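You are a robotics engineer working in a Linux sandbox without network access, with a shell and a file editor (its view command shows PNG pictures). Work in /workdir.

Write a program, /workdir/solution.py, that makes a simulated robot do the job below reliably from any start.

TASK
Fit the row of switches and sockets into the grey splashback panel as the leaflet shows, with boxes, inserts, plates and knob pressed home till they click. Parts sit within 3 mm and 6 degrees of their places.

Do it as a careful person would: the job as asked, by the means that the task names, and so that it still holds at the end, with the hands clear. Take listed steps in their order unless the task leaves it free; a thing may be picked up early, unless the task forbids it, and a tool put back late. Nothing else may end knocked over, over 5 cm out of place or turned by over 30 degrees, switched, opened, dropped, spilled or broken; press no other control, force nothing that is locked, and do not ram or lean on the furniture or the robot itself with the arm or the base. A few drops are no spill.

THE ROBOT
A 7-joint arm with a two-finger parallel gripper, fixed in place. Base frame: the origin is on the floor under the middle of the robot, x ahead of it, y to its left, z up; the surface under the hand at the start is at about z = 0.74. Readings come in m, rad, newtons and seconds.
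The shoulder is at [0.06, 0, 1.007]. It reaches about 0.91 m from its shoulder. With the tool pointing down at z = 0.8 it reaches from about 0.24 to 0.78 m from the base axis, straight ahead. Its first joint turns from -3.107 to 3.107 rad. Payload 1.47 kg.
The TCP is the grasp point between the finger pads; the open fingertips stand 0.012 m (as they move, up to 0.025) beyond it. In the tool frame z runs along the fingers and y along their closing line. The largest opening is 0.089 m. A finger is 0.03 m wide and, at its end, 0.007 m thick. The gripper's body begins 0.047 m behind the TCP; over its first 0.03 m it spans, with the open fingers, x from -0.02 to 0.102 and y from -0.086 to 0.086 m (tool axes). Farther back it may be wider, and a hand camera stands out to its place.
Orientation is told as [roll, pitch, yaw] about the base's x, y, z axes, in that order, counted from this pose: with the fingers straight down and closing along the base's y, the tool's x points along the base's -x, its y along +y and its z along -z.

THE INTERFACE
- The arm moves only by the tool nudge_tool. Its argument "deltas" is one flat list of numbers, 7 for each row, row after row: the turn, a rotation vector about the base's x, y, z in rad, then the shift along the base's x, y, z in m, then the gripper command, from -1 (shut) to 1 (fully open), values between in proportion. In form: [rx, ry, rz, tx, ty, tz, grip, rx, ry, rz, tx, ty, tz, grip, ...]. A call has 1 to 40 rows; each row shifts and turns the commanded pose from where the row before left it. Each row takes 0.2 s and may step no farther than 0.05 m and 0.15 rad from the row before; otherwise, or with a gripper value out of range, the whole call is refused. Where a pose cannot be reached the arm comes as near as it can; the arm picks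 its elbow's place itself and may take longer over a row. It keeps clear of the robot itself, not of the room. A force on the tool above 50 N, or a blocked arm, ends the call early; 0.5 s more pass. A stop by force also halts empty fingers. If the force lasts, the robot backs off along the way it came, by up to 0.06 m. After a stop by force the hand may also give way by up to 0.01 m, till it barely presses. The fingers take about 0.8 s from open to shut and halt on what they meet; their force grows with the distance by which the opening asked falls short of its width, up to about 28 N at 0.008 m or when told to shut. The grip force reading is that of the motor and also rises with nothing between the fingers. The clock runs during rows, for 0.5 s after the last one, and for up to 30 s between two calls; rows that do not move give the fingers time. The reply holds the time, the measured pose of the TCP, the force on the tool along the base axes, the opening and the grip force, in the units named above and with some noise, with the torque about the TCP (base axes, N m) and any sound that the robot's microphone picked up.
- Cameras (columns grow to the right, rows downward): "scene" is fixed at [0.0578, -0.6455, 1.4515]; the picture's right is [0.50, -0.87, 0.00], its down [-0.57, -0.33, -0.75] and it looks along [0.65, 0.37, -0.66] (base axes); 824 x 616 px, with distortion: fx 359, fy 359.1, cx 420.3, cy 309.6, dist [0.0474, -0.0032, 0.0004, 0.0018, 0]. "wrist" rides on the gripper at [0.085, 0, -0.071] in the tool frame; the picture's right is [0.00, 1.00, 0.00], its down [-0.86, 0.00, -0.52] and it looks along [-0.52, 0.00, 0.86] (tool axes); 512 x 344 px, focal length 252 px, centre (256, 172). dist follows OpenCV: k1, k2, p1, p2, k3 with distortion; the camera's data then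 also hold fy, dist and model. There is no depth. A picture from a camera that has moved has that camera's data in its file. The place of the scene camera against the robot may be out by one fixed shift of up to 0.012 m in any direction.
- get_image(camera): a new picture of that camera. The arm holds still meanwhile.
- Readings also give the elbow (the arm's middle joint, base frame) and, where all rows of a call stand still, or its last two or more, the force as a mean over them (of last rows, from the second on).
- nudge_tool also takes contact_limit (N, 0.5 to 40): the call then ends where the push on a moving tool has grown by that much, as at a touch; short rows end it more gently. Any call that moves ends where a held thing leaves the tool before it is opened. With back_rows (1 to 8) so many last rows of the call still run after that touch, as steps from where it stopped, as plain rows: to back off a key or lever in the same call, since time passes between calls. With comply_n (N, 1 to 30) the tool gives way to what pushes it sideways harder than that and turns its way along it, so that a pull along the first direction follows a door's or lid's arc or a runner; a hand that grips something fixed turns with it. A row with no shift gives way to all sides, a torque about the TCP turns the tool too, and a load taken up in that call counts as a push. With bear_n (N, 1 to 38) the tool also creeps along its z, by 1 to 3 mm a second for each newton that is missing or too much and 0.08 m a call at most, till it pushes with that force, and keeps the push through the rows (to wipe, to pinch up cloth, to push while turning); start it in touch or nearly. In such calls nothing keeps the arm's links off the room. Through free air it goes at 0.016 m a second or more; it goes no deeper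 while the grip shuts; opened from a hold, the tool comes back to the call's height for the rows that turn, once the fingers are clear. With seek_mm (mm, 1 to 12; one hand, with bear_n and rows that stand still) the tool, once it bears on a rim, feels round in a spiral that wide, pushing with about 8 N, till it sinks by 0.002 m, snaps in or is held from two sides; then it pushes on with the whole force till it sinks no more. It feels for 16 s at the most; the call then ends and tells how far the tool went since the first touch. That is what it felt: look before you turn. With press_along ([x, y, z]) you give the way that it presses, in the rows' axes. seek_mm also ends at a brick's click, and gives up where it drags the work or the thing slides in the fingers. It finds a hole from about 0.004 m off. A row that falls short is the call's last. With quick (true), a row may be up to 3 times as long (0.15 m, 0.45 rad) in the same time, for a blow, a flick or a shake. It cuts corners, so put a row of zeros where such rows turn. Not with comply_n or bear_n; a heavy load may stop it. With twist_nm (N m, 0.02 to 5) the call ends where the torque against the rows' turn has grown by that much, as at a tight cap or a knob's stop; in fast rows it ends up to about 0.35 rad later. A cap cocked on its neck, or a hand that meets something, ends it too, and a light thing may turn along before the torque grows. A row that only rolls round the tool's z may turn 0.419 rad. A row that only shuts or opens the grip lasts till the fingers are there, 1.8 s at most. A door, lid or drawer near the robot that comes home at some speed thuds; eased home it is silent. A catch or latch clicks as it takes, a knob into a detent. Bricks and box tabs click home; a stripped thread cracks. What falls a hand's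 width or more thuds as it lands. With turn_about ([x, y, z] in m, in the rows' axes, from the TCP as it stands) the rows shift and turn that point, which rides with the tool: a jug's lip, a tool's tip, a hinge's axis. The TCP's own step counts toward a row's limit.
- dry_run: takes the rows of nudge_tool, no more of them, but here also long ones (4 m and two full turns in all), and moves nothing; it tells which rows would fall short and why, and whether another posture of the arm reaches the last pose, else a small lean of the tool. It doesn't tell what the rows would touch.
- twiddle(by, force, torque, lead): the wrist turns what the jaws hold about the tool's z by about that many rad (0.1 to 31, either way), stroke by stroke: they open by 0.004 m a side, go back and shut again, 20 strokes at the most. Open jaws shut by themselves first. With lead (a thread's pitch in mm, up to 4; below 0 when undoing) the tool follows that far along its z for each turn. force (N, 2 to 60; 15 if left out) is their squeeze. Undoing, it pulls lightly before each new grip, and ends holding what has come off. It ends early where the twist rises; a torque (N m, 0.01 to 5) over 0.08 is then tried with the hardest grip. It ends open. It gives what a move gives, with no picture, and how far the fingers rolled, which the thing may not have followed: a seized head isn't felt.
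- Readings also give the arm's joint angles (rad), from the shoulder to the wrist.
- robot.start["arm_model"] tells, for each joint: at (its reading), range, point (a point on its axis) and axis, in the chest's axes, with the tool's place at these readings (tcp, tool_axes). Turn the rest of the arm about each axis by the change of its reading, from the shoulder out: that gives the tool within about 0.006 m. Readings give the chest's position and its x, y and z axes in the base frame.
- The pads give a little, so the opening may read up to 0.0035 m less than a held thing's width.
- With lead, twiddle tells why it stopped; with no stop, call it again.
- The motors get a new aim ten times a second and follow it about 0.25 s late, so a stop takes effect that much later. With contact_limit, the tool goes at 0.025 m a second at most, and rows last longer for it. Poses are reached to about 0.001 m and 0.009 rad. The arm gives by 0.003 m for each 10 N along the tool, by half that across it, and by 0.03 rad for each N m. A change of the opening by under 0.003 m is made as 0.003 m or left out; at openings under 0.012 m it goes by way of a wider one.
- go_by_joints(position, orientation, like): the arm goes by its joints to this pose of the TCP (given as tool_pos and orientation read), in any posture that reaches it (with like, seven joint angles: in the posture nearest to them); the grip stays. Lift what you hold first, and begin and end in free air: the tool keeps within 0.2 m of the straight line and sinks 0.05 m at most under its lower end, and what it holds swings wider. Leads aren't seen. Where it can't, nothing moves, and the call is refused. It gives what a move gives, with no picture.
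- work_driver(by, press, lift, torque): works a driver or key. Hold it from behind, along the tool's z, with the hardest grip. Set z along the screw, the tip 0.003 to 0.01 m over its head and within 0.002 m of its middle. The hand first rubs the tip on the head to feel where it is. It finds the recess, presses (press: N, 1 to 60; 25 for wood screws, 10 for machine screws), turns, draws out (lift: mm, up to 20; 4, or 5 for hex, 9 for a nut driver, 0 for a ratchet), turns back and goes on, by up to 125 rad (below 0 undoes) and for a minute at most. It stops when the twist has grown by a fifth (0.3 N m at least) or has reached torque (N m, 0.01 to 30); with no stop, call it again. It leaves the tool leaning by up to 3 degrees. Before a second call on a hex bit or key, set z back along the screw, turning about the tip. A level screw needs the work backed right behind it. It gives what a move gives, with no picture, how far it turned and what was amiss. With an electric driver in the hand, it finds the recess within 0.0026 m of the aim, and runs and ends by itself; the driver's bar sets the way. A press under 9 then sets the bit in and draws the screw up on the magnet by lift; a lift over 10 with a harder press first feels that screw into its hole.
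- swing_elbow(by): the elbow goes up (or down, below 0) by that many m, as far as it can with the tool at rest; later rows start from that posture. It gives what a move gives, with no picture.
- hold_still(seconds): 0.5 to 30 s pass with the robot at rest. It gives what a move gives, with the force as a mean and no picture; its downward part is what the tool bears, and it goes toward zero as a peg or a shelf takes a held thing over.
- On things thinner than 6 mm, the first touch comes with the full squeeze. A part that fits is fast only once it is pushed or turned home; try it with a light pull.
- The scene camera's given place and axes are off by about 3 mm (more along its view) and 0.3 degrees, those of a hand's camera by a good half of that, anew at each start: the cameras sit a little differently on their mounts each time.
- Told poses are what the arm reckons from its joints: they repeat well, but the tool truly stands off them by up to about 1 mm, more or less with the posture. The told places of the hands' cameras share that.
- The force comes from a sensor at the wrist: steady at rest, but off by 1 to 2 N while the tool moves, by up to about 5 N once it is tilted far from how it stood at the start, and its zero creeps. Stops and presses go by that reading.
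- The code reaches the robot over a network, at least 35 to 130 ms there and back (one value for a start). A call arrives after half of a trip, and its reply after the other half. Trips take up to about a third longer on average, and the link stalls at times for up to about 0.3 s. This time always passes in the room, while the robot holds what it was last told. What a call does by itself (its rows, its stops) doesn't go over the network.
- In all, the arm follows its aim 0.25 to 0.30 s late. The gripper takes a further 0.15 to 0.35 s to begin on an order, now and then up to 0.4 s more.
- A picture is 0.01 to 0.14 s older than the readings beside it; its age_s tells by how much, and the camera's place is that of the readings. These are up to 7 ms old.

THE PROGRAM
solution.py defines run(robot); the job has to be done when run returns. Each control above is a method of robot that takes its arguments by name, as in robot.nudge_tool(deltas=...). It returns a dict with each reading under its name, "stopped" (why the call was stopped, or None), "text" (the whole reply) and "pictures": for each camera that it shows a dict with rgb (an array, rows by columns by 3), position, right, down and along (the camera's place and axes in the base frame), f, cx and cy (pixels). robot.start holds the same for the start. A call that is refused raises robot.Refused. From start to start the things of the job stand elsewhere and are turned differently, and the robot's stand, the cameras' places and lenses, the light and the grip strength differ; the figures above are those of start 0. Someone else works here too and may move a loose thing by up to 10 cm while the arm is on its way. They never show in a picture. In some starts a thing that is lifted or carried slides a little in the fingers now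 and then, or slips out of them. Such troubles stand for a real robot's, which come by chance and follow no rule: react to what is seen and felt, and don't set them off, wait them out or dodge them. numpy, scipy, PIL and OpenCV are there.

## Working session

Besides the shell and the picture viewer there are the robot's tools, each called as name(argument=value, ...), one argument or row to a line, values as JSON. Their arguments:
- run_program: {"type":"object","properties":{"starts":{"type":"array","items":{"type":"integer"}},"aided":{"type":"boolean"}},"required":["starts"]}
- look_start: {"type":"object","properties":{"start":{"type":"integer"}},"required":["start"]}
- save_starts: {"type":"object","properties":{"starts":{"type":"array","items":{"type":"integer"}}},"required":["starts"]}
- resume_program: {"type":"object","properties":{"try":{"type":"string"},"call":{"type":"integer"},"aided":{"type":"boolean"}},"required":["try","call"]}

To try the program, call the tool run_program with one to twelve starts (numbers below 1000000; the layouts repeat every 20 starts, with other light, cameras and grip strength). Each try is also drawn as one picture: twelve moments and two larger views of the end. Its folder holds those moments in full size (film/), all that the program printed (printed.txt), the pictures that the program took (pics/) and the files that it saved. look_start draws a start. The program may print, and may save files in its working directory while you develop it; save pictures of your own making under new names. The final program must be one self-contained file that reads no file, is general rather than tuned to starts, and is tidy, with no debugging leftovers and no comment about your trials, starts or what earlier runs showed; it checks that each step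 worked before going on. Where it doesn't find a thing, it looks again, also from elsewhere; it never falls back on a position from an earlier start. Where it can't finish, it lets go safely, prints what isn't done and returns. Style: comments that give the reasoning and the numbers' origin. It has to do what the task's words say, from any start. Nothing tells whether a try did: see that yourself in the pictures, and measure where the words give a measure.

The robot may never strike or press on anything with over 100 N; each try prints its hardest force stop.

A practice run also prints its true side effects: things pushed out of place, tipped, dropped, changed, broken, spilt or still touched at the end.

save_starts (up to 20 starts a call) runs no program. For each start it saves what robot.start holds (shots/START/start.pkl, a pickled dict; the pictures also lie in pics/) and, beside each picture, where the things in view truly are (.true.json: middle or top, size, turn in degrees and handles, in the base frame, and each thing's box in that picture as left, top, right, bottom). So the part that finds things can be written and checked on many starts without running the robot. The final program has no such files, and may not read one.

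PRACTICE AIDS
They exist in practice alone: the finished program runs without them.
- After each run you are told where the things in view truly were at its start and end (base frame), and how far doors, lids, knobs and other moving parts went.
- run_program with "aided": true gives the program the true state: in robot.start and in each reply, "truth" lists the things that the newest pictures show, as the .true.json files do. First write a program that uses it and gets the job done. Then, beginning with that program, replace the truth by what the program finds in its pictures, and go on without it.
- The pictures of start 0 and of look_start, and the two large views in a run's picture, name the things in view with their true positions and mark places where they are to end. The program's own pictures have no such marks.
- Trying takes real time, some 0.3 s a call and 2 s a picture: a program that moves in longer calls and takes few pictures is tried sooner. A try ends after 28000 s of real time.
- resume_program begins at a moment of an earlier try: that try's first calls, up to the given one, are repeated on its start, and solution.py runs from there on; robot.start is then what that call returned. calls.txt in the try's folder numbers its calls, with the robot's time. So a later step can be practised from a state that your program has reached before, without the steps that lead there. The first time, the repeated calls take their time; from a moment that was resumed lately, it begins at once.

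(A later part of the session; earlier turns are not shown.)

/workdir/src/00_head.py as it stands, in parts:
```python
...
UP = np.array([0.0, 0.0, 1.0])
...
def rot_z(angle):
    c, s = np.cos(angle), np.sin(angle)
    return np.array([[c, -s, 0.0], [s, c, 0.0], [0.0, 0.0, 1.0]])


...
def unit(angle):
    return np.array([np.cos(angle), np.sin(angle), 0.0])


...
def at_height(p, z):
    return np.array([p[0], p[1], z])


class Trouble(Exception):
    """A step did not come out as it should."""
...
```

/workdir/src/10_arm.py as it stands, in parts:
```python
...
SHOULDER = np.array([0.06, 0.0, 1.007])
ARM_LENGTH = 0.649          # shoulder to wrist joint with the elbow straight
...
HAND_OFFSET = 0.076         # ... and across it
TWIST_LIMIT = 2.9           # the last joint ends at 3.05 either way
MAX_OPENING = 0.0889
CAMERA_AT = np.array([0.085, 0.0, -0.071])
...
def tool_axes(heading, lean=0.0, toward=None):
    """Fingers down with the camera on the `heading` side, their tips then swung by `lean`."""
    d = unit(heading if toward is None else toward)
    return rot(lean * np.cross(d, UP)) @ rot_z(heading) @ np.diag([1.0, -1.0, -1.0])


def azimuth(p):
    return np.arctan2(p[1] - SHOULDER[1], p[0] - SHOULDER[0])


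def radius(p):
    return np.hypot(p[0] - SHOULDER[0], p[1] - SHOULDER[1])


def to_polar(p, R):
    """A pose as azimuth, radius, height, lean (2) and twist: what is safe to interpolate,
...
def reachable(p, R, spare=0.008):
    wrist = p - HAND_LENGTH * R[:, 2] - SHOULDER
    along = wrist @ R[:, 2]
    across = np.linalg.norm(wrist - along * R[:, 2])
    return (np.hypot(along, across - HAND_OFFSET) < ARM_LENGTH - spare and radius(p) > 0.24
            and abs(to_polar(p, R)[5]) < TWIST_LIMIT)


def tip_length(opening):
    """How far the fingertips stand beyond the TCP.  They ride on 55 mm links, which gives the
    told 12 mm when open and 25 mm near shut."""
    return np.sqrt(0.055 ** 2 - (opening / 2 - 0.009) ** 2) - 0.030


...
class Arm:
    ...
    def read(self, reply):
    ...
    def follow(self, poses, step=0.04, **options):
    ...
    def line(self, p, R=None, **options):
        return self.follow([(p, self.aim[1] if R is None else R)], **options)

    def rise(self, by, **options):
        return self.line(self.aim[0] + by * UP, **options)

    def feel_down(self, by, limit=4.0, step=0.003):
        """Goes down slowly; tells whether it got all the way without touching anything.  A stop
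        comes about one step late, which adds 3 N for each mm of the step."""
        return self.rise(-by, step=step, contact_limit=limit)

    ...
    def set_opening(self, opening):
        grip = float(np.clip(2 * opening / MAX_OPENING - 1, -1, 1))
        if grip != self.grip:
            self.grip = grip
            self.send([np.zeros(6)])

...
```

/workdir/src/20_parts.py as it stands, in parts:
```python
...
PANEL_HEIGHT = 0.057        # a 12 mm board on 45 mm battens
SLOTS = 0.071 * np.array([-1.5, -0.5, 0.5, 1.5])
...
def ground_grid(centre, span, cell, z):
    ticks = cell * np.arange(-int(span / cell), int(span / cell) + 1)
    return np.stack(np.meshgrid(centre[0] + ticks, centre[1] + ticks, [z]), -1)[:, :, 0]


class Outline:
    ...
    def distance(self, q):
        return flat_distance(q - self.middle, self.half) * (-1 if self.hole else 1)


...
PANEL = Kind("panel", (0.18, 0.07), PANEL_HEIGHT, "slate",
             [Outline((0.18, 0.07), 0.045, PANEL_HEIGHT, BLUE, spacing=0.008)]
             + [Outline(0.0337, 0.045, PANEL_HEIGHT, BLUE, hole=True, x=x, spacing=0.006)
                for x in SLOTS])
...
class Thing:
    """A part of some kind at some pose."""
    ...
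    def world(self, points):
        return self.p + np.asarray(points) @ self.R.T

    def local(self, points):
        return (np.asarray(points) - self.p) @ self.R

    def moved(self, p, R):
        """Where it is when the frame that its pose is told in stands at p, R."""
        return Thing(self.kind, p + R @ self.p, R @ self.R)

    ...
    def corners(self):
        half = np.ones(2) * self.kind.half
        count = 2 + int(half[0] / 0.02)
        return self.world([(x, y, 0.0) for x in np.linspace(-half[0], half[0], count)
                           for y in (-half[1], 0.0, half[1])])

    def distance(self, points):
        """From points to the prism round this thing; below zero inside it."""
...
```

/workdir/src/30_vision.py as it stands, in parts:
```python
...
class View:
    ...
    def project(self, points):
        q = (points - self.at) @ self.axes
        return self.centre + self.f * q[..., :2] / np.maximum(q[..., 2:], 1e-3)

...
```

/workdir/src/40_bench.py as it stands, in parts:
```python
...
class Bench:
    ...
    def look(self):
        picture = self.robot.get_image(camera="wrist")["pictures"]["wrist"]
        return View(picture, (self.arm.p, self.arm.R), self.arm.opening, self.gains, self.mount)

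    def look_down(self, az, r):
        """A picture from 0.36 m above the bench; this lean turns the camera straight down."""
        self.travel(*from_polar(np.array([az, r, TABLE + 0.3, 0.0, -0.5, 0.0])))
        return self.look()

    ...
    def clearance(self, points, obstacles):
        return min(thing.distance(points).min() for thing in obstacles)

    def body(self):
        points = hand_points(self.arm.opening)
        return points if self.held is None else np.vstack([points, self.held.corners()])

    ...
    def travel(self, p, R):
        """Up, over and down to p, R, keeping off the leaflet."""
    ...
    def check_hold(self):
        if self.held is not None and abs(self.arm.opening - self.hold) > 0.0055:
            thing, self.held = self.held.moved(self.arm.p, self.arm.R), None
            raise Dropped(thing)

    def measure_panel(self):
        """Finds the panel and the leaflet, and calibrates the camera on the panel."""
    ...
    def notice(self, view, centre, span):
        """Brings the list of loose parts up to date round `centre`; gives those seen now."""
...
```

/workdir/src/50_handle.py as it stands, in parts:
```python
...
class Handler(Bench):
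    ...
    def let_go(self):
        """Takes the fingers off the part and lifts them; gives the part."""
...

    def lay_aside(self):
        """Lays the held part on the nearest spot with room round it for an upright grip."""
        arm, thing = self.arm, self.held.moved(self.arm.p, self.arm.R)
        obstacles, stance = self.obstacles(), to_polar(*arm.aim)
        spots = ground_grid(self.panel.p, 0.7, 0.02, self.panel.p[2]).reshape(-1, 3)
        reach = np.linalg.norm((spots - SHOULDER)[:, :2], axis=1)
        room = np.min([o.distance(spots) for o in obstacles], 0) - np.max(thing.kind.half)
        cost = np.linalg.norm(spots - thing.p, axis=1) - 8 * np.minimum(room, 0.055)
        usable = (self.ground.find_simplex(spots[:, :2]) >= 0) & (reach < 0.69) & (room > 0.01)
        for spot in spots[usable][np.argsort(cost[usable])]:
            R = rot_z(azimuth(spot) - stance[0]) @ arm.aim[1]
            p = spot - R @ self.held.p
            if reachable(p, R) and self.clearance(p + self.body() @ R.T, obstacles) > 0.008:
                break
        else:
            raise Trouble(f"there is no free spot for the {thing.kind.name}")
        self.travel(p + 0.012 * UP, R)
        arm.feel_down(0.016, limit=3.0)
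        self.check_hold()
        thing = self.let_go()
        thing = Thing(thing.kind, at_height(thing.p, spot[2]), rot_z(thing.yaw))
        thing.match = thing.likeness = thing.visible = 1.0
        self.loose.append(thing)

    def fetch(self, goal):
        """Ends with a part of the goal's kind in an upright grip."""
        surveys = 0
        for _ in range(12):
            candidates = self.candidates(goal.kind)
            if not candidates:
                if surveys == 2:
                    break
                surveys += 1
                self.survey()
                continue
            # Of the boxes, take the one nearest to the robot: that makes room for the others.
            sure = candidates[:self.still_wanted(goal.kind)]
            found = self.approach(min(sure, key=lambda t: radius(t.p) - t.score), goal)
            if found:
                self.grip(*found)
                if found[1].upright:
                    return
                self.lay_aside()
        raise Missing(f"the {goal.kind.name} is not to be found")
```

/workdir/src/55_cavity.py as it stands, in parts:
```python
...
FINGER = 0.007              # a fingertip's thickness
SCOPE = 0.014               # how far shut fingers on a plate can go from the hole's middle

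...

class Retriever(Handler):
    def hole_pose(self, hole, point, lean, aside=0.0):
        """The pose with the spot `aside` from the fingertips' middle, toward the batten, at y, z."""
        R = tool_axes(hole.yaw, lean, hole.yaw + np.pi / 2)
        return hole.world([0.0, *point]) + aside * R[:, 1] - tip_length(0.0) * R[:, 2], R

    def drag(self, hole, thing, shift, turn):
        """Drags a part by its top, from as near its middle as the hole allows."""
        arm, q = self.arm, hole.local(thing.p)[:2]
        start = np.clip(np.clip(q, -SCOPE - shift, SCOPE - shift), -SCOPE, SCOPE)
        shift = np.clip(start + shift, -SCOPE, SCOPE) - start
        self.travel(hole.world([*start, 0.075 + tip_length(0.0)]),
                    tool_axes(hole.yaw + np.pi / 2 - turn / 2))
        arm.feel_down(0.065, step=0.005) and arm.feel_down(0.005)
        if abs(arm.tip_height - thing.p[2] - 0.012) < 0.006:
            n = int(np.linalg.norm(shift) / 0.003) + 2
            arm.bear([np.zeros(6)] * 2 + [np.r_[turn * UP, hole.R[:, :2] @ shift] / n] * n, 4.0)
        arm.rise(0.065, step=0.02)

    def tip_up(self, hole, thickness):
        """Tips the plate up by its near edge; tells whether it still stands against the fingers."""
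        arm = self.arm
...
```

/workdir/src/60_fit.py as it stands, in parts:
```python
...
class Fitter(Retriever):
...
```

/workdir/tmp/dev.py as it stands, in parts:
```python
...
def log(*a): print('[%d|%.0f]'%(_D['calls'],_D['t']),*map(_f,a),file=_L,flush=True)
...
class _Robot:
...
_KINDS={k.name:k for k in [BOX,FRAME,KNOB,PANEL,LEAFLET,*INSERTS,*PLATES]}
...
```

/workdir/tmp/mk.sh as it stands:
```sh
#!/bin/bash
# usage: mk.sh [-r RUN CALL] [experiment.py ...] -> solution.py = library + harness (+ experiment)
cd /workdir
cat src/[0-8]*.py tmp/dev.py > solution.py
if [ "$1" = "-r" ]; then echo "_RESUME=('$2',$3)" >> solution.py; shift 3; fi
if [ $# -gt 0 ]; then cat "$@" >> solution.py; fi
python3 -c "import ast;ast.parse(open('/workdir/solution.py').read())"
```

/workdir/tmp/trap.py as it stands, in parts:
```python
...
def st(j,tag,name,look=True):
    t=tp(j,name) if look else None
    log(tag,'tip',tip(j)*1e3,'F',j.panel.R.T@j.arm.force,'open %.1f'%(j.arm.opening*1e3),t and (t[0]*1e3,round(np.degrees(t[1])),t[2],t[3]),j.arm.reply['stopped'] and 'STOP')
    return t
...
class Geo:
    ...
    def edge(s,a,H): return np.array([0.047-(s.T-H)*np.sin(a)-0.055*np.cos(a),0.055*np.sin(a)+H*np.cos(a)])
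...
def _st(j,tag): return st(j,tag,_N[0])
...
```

```bash
cd /workdir && cat tmp/dev.py tmp/trap.py tmp/e21.py tmp/L tmp/Z; ls runs | tail -5
```

```text
# ------------------------------------------------------------------ dev harness
import pickle,time,traceback,functools
np.set_printoptions(precision=1,suppress=True,linewidth=200)
_L=open('log.txt','w'); _D={'n':0,'calls':0,'truth':None,'job':None,'t':0}
def _f(x):
    if isinstance(x,(float,np.floating)): return '%.4f'%x
    return str(x)
def log(*a): print('[%d|%.0f]'%(_D['calls'],_D['t']),*map(_f,a),file=_L,flush=True)
_print=print
def print(*a,**k):
    _print(*a,**k)
    if 'file' not in k: log('PRINT',*a)
class _Robot:
    def __init__(s,r): s._r=r; s.start=r.start; s.Refused=r.Refused
    def __getattr__(s,name):
        f=getattr(s._r,name)
        def g(**k):
            r=f(**k); _D['calls']+=1; _D['t']=r.get('t',_D['t'])
            if 'truth' in r: _D['truth']=r['truth']
            st=r.get('stopped')
            if st and 'changed by as much' not in st: log('STOPPED',name,st[:230])
            if r.get('heard') and r['heard']!='snap': log('heard',r['heard'])
            if 'short' in r['text'] and not st: log('TEXT',r['text'].split('chest axes')[-1].split('\n',1)[-1][:400].replace('\n',' / '))
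            if name=='get_image':
                j=_D['job']; _D['n']+=1; a=j.arm; who=[f.name for f in traceback.extract_stack()[:-1] if f.name not in('look','w','look_down')][-1]
                pickle.dump(dict(pic=r['pictures'][k['camera']],truth=r.get('truth'),reply={k:v for k,v in a.reply.items() if k not in('truth','pictures')},tag=who,mount=j.mount,gains=j.gains,panel=j.panel and (j.panel.p,j.panel.R),held=j.held and (j.held.kind.name,j.held.p,j.held.R),fitted=[(t.kind.name,t.p) for t in j.fitted]),open('d_%03d_%s.pkl'%(_D['n'],who),'wb'))
            return r
        return g
def _true(thing):
    key=thing.kind.name.split(); T=[t for t in _D['truth'] or [] if key[0] in t['name'] and key[-1] in t['name']]
    if not T: return None
    return min(T,key=lambda t:np.linalg.norm(t['centre']-thing.p))
def _err(thing):
    t=_true(thing)
    if t is None: return 'no truth'
    e=np.array(t['centre'])-thing.world([0,0,thing.kind.height/2])
    return 'true-est %s yaw %.1f tilt %s'%(_D['job'].panel.R.T@e*1e3,0 if thing.kind.round else np.degrees(wrap(np.radians(t['yaw'])-thing.yaw,2*np.pi/thing.kind.ways)),t['tilt'])
def _after(cls,name,fn):
    f=getattr(cls,name)
    def w(self,*a,**k):
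        t0=time.time(); before=self.held if hasattr(self,'held') else None
        try: r=f(self,*a,**k)
        except Trouble as e: log('TROUBLE in',name,e); raise
        fn(self,r,a,before,time.time()-t0); return r
    setattr(cls,name,w)
def _mp(s,r,a,b,dt):
    log('panel',s.panel.p*1e3,'yaw',s.panel.yaw,'mount',s.mount*1e3,'gains',np.round(s.gains,3)*100,'%.0fs'%dt)
_after(Fitter,'measure_panel',_mp)
def _sv(s,r,a,b,dt):
    log('survey %.0fs'%dt,[(t.kind.name[:5],round(float(t.score),2)) for t in s.loose])
_after(Fitter,'survey',_sv)
def _ap(s,r,a,b,dt):
    if not r: log('approach',a[0].kind.name,'NOT THERE'); return
    t,g=r; c=to_polar(g.p,g.R)
    log('approach #%d'%_D['n'],t.kind.name,'score %.2f'%t.score,_err(t),'r %.2f lean %.2f twist %.2f'%(c[1],np.hypot(c[3],c[4]),c[5]),'open %.0f'%(g.opening*1e3),'upright' if g.upright else 'RELOCATE','%.1fs'%dt)
_after(Fitter,'approach',_ap)
_after(Fitter,'grip',lambda s,r,a,b,dt:log('  grip %.1f'%(s.arm.opening*1e3),'F',s.arm.force,'q',np.array(s.arm.reply['joint angles'])))
def _mh(s,r,a,b,dt):
    t=s.held.moved(s.arm.p,s.arm.R)
    log('  held #%d'%_D['n'],r,'shift',(s.held.p-b.p)*1e3,'turn',turn_between(b.R,s.held.R)*1e3,_err(t),'open %.1f'%(s.arm.opening*1e3))
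_after(Fitter,'measure_held',_mh)
def _li(s,r,a,b,dt):
    t=s.held.moved(s.arm.p,s.arm.R); log('  lower',r,a[0].local(t.p)*1e3,'F',s.arm.force)
_after(Fitter,'lower_in',_li)
_after(Fitter,'press_home',lambda s,r,a,b,dt:log('  pressed',_err(a[0])))
_after(Fitter,'lay_aside',lambda s,r,a,b,dt:log('  laid aside at',s.panel.local(s.loose[-1].p)*1e3))
import io,os
_KINDS={k.name:k for k in [BOX,FRAME,KNOB,PANEL,LEAFLET,*INSERTS,*PLATES]}
def _pack(x):
    if isinstance(x,Thing): return ('THING',x.kind.name,{k:_pack(v) for k,v in x.__dict__.items() if k!='kind'})
    if isinstance(x,list): return [_pack(y) for y in x]
    return x
def _unpack(x):
    if isinstance(x,tuple) and len(x)==3 and isinstance(x[0],str) and x[0]=='THING':
        t=Thing(_KINDS[x[1]],np.zeros(3),np.eye(3)); t.__dict__.update({k:_unpack(v) for k,v in x[2].items()}); return t
    if isinstance(x,list): return [_unpack(y) for y in x]
    return x
def _snap(s,why):
    n=_D['calls']; pickle.dump(({k:_pack(v) for k,v in s.__dict__.items() if k not in('robot','arm')},s.arm.aim,s.arm.grip,s.arm.clicks),open('s_%04d.pkl'%n,'wb')); log('SNAP',n,why)
def _before(cls,name,fn):
    f=getattr(cls,name)
    def w(self,*a,**k): fn(self,a); return f(self,*a,**k)
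    setattr(cls,name,w)
_before(Fitter,'fit_part',lambda s,a:_snap(s,'fit_part '+a[0].kind.name))
_RESUME=None
_init=Fitter.__init__
def _i(s,robot):
    _D['job']=s; _init(s,robot)
    if _RESUME:
        import glob
        st,s.arm.aim,s.arm.grip,*c=pickle.load(open(glob.glob('/workdir/runs/%s*/s_%04d.pkl'%_RESUME)[0],'rb')); s.arm.clicks=c[0] if c else sum(f[1]!='cover frame' for f in st['fitted'])
        s.__dict__.update({k:_unpack(v) for k,v in st.items()}); _D['calls']=_RESUME[1]
Fitter.__init__=_i
_run=run
def run(robot):
    t0=time.time()
    try: _run(_Robot(robot))
    except Exception: log(traceback.format_exc()); raise
    j=_D['job']; bad=[]
    if _D['truth']:
        L=[t for t in _D['truth'] if t['name']=='leaflet']
        if L and j.leaflet: log('leaflet est-true',j.panel.R.T@(j.leaflet.p-L[0]['centre'])*1e3,'yaw',np.degrees(wrap(j.leaflet.yaw-np.radians(L[0]['yaw']),np.pi)))
        for step in [STEPS[8:]]:
            for kind,x in step:
                g=Thing(kind,j.panel.world([x,0,kind.fit.seat]),j.panel.R); t=_true(g); log('final',kind.name,_err(g),t and t['foot_top_z'])
                if t is None or np.linalg.norm(t['centre']-g.world([0,0,kind.height/2]))>0.0026 or t['tilt']>1 or (not kind.round and abs(wrap(np.radians(t['yaw'])-g.yaw,2*np.pi/kind.ways))>.05): bad.append(kind.name)
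    log('RESULT','fitted',len(j.fitted),'bad',bad,'real %.0fs'%(time.time()-t0))
def tp(j,name,look=True):
    """truth of a part in panel coordinates"""
    if look: j.look()
    T=[t for t in _D['truth'] or [] if name in t['name']]
    if not T:
        j.robot.get_image(camera='scene'); T=[t for t in _D['truth'] or [] if name in t['name']]
    if not T: return None
    t=T[0]; return j.panel.local(np.array(t['centre'])),wrap(np.radians(t['yaw'])-j.panel.yaw,np.pi/2),t['tilt'],t['foot_top_z']
def tip(j):
    a=j.arm; return j.panel.local(a.p+tip_length(a.opening)*a.R[:,2])
def st(j,tag,name,look=True):
    t=tp(j,name) if look else None
    log(tag,'tip',tip(j)*1e3,'F',j.panel.R.T@j.arm.force,'open %.1f'%(j.arm.opening*1e3),t and (t[0]*1e3,round(np.degrees(t[1])),t[2],t[3]),j.arm.reply['stopped'] and 'STOP')
    return t
def pose(j,q,R,opening=0.0):
    return j.panel.world(q)-tip_length(opening)*R[:,2],R
def drag(j,name,at,shift,turn,top,force=4.0):
    arm=j.arm; P=j.panel; R=tool_axes(P.yaw+np.pi/2-turn/2)
    arm.follow([(at_height(arm.p,max(arm.p[2],P.p[2]+0.09)),arm.aim[1]),pose(j,[at[0],at[1],0.07],R),pose(j,[at[0],at[1],top+0.008],R)],step=0.02)
    arm.feel_down(0.014); st(j,' touch',name,False)
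    n=int(np.linalg.norm(shift)/0.003)+2
    arm.send([np.zeros(6)]*2+[np.r_[0,0,turn,P.R@np.r_[shift,0]]/n]*n,bear_n=force); arm.aim=arm.p,arm.R
    st(j,' dragged',name,False)
    arm.follow([pose(j,[*tip(j)[:2],0.075],arm.R)],step=0.02)
class Geo:
    def __init__(s,j,hx,T): s.j=j; s.P=j.panel; s.hx=hx; s.T=T
    def at(s,y,z,l,o):
        P=s.P; R=tool_axes(P.yaw,l,P.yaw+np.pi/2)
        return P.world([s.hx,y,z])-o*(P.R@[0,np.cos(l),np.sin(l)])-tip_length(0)*R[:,2],R
    def edge(s,a,H): return np.array([0.047-(s.T-H)*np.sin(a)-0.055*np.cos(a),0.055*np.sin(a)+H*np.cos(a)])
    def along(s,a): return [float(x) for x in s.P.R@[0,np.cos(a),-np.sin(a)]]
    def rows(s,ps): return [np.r_[turn_between(a[1],b[1]),b[0]-a[0]] for a,b in zip(ps,ps[1:])]
_N=['dimmer plate']
def _st(j,tag): return st(j,tag,_N[0])
def true_thing(j,N):
    q,yaw,tilt,_=tp(j,N); k=_KINDS[N]
    return Thing(k,j.panel.world([q[0],q[1],0]),rot_z(j.panel.yaw+yaw))
def centre(j,N,hole):
    for k in range(7):
        t=true_thing(j,N); q=hole.local(t.p); yaw=wrap(t.yaw-hole.yaw,np.pi/2); log('plate at',q*1e3,np.degrees(yaw))
        if abs(q[0])<0.003 and abs(yaw)<0.07 and q[1]>0.0165: return True
        last=abs(q[0])<0.005 and abs(yaw)<0.1
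        j.drag(hole,t,np.array([-1.15*q[0],(0.023 if last else 0.012)-q[1]]),-yaw)
    return False
def run(robot):
    j=Fitter(_Robot(robot)); arm=j.arm; P=j.panel; N='dimmer plate'; T=0.0125
    hole=Thing(PANEL,P.world([SLOTS[0],0,0]),P.R)
    for k in range(4):
        centre(j,N,hole)
        up=j.tip_up(hole,T); ok=up and j.pinch(hole,T); log('ATTEMPT',up,ok)
        if ok: _snap(j,'pinched'); arm.set_opening(0.018)
        arm.aim=arm.p,arm.R
        arm.line(arm.p-0.03*arm.R[:,2],step=0.006); arm.set_opening(0.0); arm.rise(0.04)
#!/bin/bash
# usage: L [run] [grep] -> log of a run (default: last)
d=$(ls -d /workdir/runs/${1:-}* | tail -1); grep -E "${2:-.}" $d/log.txt | cut -c1-${3:-220}
#!/usr/bin/env python3
import cv2,glob,sys,numpy as np
sys.path.insert(0,'/workdir/tmp'); from mont import mont
d=sorted(glob.glob('/workdir/runs/*'))[-1]; n=int(sys.argv[1]) if len(sys.argv)>1 else 8
fs=sorted(glob.glob(d+'/pics/*wrist.png'))[-n:]
ims=[np.clip((cv2.imread(f)[130:300,170:340]/255.)**0.6*255,0,255).astype(np.uint8) for f in fs]
mont(ims,'/workdir/tmp/m.png',4 if n<=8 else 6,1.7 if n<=8 else 1.3,[f[-13:-10] for f in fs])
054_start131
055_start131
056_start131
057_start131
058_start131
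```

View /workdir/start0/pics/000_scene.png

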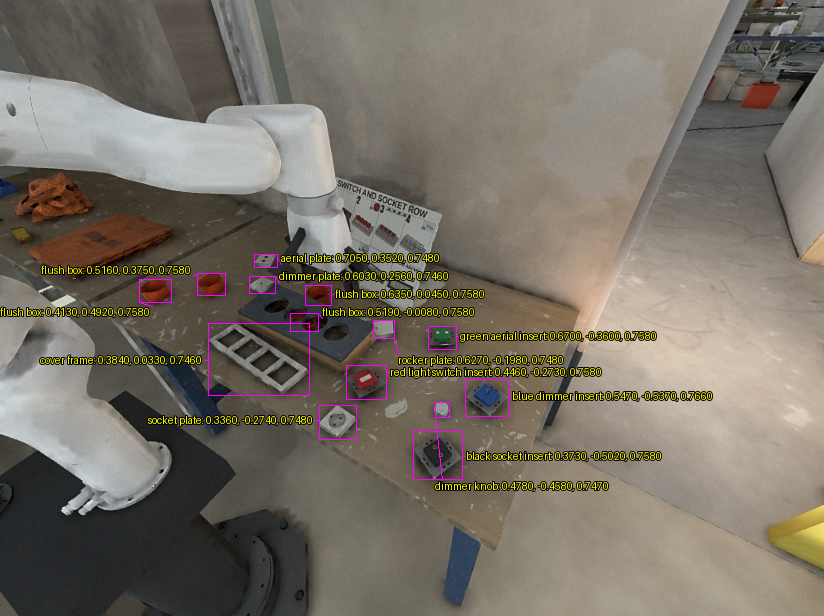

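```bash
cd /workdir && python3 - <<'E'
import re
p='src/55_cavity.py'; s=open(p).read()
s=s.rstrip('\n')+'''

    def draw_out(self, hole, kind):
        """Draws the pinched plate out along itself and lays it on the bench, face up."""
        arm, thickness = self.arm, kind.outlines[0].top
        self.held = Thing(kind, [0.0, -thickness / 2, tip_length(thickness) + 0.0275 - PINCH],
                          np.array([[-1.0, 0.0, 0.0], [0.0, 0.0, 1.0], [0.0, 1.0, 0.0]]))
        self.hold = arm.opening
        clear = arm.aim[0] + hole.R @ [0.0, -0.005, 0.004]
        free = arm.follow([(clear, arm.aim[1]), (clear - 0.065 * arm.aim[1][:, 2], arm.aim[1])],
                          step=0.005, contact_limit=8.0); _st(self, 'drawn')
        self.check_hold()
        if not free:
            raise Trouble(f"the {kind.name} has caught in the hole")
        arm.line(arm.aim[0] + 0.01 * UP, tool_axes(hole.yaw, 0.8, hole.yaw + np.pi / 2)); _st(self, 'leaned')
        spot = self.set_down(); _st(self, 'down')
        # It now leans on its far edge.  The lower finger lets the near one down and slips out.
        self.held = None
        arm.set_opening(thickness + 0.012); _st(self, 'open')
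        back = -at_height(arm.R[:, 2], 0.0) / np.sin(0.8)
        arm.line(arm.aim[0] + 0.018 * back - (arm.tip_height - spot[2] - 0.021) * UP, step=0.004); _st(self, 'low')
        arm.line(arm.aim[0] + 0.015 * back, step=0.004); _st(self, 'out')
        arm.rise(0.03)
        self.notice(self.look_down(azimuth(spot), radius(spot)), spot, 0.16)
'''
s=s.replace('''SCOPE = 0.014 ''','''PINCH = 0.012               # how far the fingers reach over the edge of a pinched plate
SCOPE = 0.014 ''')
open(p,'w').write(s)
p='src/50_handle.py'; s=open(p).read()
a=s.index('    def lay_aside(self):'); b=s.index('    def fetch(self, goal):')
s=s[:a]+'''    def set_down(self):
        """Lowers the held part onto the nearest spot with room round it for an upright grip;
        gives that spot."""
        arm, thing = self.arm, self.held.moved(self.arm.p, self.arm.R)
        obstacles, stance = self.obstacles(), to_polar(*arm.aim)
        hang = thing.p[2] - thing.corners()[:, 2].min()
        spots = ground_grid(self.panel.p, 0.7, 0.02, self.panel.p[2]).reshape(-1, 3)
        reach = np.linalg.norm((spots - SHOULDER)[:, :2], axis=1)
        room = np.min([o.distance(spots) for o in obstacles], 0) - np.max(thing.kind.half)
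        cost = np.linalg.norm(spots - thing.p, axis=1) - 8 * np.minimum(room, 0.055)
        usable = (self.ground.find_simplex(spots[:, :2]) >= 0) & (reach < 0.69) & (room > 0.01)
        for spot in spots[usable][np.argsort(cost[usable])]:
            R = rot_z(azimuth(spot) - stance[0]) @ arm.aim[1]
            p = spot + hang * UP - R @ self.held.p
            if reachable(p, R) and self.clearance(p + self.body() @ R.T, obstacles) > 0.008:
                break
        else:
            raise Trouble(f"there is no free spot for the {thing.kind.name}")
        self.travel(p + 0.012 * UP, R)
        arm.feel_down(0.02, limit=3.0)
        self.check_hold()
        return spot

    def lay_aside(self):
        spot = self.set_down()
        thing = self.let_go()
        thing = Thing(thing.kind, at_height(thing.p, spot[2]), rot_z(thing.yaw))
        thing.match = thing.likeness = thing.visible = 1.0
        self.loose.append(thing)

'''+s[b:]
open(p,'w').write(s)
p='src/10_arm.py'; s=open(p).read()
s=s.replace('''    return (np.hypot(along, across - HAND_OFFSET) < ARM_LENGTH - spare and radius(p) > 0.24
            and abs(to_polar(p, R)[5]) < TWIST_LIMIT)''','''    return (np.hypot(along, across - HAND_OFFSET) < ARM_LENGTH - spare
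            and min(radius(p), np.hypot(*wrist[:2])) > 0.24 and abs(to_polar(p, R)[5]) < TWIST_LIMIT)''')
open(p,'w').write(s)
E
cat > tmp/e22.py <<'E'
def run(robot):
    j=Fitter(_Robot(robot)); arm=j.arm; P=j.panel; N='dimmer plate'
    hole=Thing(PANEL,P.world([SLOTS[0],0,0]),P.R)
    st(j,'start',N)
    j.draw_out(hole,_KINDS[N])
    log([(t.kind.name,P.local(t.p)*1e3,t.score) for t in j.loose if 'plate' in t.kind.name])
E
tmp/mk.sh -r 058 97 tmp/trap.py tmp/e22.py
```

```text
(no output)
```

resume_program(
  try="058_start131",
  call=97,
  aided=true,
)

```text
start 131: the program ran to its end; ended at 182 s after 17 calls; force stops 0; side effects: none; picture: runs/059_start131/film.png
truly, at the start (base frame, m): cover frame middle [0.365, -0.028, 0.746], turned -86.0 degrees; flush box middle [0.34, 0.197, 0.758], turned 81.0 degrees; flush box middle [0.525, 0.3, 0.758], turned 37.0 degrees; flush box middle [0.644, 0.186, 0.758], turned -179.0 degrees; flush box middle [0.468, 0.473, 0.758], turned 16.0 degrees; red light switch insert middle [0.664, -0.018, 0.758], turned 92.0 degrees; blue dimmer insert middle [0.354, -0.289, 0.766], turned 56.0 degrees; black socket insert middle [0.696, -0.422, 0.758], turned 83.0 degrees; green aerial insert middle [0.374, -0.442, 0.758], turned 86.0 degrees; rocker plate middle [0.549, -0.236, 0.748], turned -11.0 degrees; dimmer plate middle [0.524, 0.06, 0.746], turned 8.0 degrees; socket plate middle [0.521, -0.34, 0.748], turned -74.0 degrees; aerial plate middle [0.661, 0.311, 0.748], turned -147.0 degrees; dimmer knob middle [0.595, -0.515, 0.747], turned 31.0 degrees; leaflet middle [0.847, 0.007, 0.873], turned -83.0 degrees
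truly, at the end (base frame, m): cover frame middle [0.365, -0.028, 0.746], turned -86.0 degrees; flush box middle [0.34, 0.197, 0.758], turned 81.0 degrees; flush box middle [0.525, 0.3, 0.758], turned 37.0 degrees; flush box middle [0.644, 0.186, 0.758], turned -179.0 degrees; flush box middle [0.468, 0.473, 0.758], turned 16.0 degrees; red light switch insert middle [0.664, -0.018, 0.758], turned 92.0 degrees; blue dimmer insert middle [0.354, -0.289, 0.766], turned 56.0 degrees; black socket insert middle [0.696, -0.422, 0.758], turned 83.0 degrees; green aerial insert middle [0.374, -0.442, 0.758], turned 86.0 degrees; rocker plate middle [0.549, -0.236, 0.748], turned -11.0 degrees; dimmer plate middle [0.378, 0.311, 0.746], turned 32.0 degrees; socket plate middle [0.521, -0.34, 0.748], turned -74.0 degrees; aerial plate middle [0.661, 0.311, 0.748], turned -147.0 degrees; dimmer knob middle [0.595, -0.515, 0.747], turned 31.0 degrees
```

```bash
cd /workdir; tmp/L 059
```

```text
[98|0] start tip [-106.    17.1   34.3] F [-1.1  2.4  2.5] open 12.3 (array([-107.1,   21.6,   26.9]), 0, 61, [0.74, 0.794]) None
[100|162] drawn tip [-106.1  -22.5   93. ] F [-1.1  1.2 -0.9] open 12.3 (array([-107.1,  -18.4,   84.9]), 0, 61, [0.799, 0.852]) None
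[102|164] leaned tip [-106.5  -17.2  107.2] F [-1.6  1.7 -1.2] open 11.9 (array([-107.1,  -11.4,  100.9]), 0, 45, [0.817, 0.865]) None
[105|169] down tip [-332.  -134.1   30.1] F [-1.2  1.4 -0.5] open 12.3 (array([-336.1, -129.4,   23.9]), 32, 45, [0.74, 0.788]) STOP
[107|170] open tip [-332.  -134.1   30.1] F [-1.6  1.5 -1. ] open 24.1 (array([-334.1, -131.4,   21.9]), 32, 39, [0.74, 0.784]) None
[109|172] low tip [-322.  -148.8   21.2] F [-1.7  1.7 -0.9] open 24.1 (array([-332.1, -136.4,   13.9]), 32, 17, [0.74, 0.768]) None
[111|174] out tip [-314.1 -161.8   21.1] F [-1.5  1.7 -0.7] open 24.1 (array([-331.1, -139.4,    5.9]), 32, 0, [0.74, 0.752]) None
[114|181] [('aerial plate', array([-330.8,  142.2,    0. ]), 1.0), ('socket plate', array([319.8,   2.4,   0. ]), 0.9923076923076923), ('rocker plate', array([215.8,  30.5,   0. ]), 0.8461538461538461), ('dimmer plate', 
```

View /workdir/runs/059_start131/film.png

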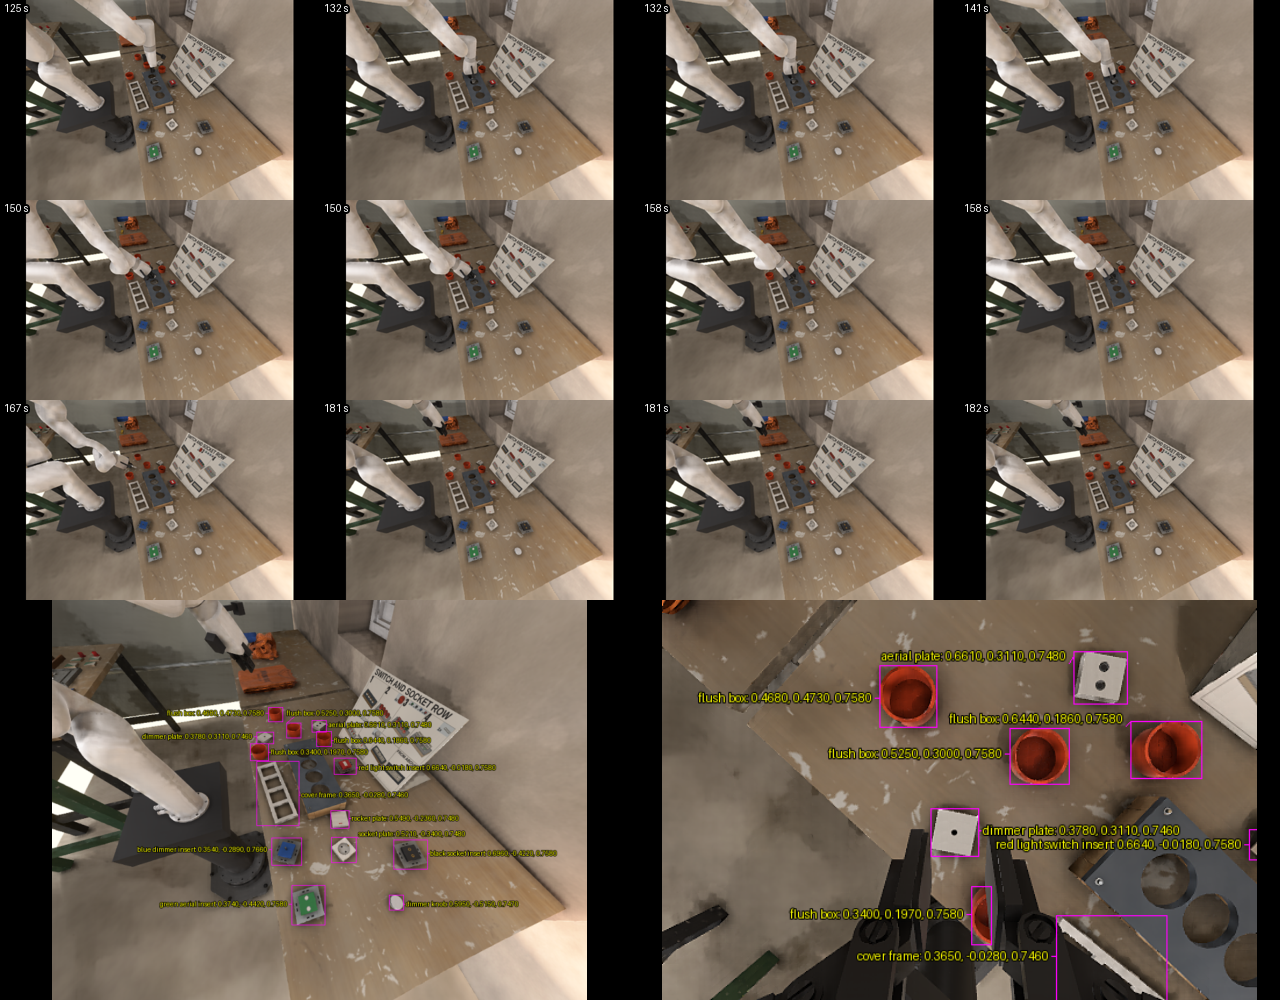

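```bash
cd /workdir && python3 - <<'E'
p='src/55_cavity.py'; s=open(p).read()
s=s.replace("PINCH = 0.012 ","PINCH = 0.018 ")
s=s.replace('''        arm.rise(0.03)
        self.notice(''','''        arm.rise(0.03)
        arm.set_opening(MAX_OPENING)
        self.notice(''')
s=s.replace('''class Retriever(Handler):
''','''class Retriever(Handler):
    def view_into(self, hole):
        """A picture from straight above a hole, of which only the inside counts."""
        R = tool_axes(hole.yaw + np.pi / 2, 0.35)
        self.arm.set_opening(MAX_OPENING)
        self.travel(hole.world([0.0, -0.012, 0.185]) - R @ CAMERA_AT, R)
        view = self.look()
        for z in (0.045, PANEL_HEIGHT):
            rim = hole.world([at_height(0.0322 * unit(a), z) for a in np.arange(0, 2 * np.pi, 0.1)])
            view.clear *= cv2.fillConvexPoly(np.zeros_like(view.clear),
                                             np.round(view.project(rim)).astype(np.int32), 1.0)
        return view

''')
open(p,'w').write(s)
E
cat > tmp/e23.py <<'E'
def run(robot):
    j=Fitter(_Robot(robot)); arm=j.arm
    j.measure_panel(); P=j.panel
    for x in SLOTS: j.view_into(Thing(PANEL,P.world([x,0,0]),P.R))
E
tmp/mk.sh tmp/trap.py tmp/e23.py
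```

```text
(no output)
```

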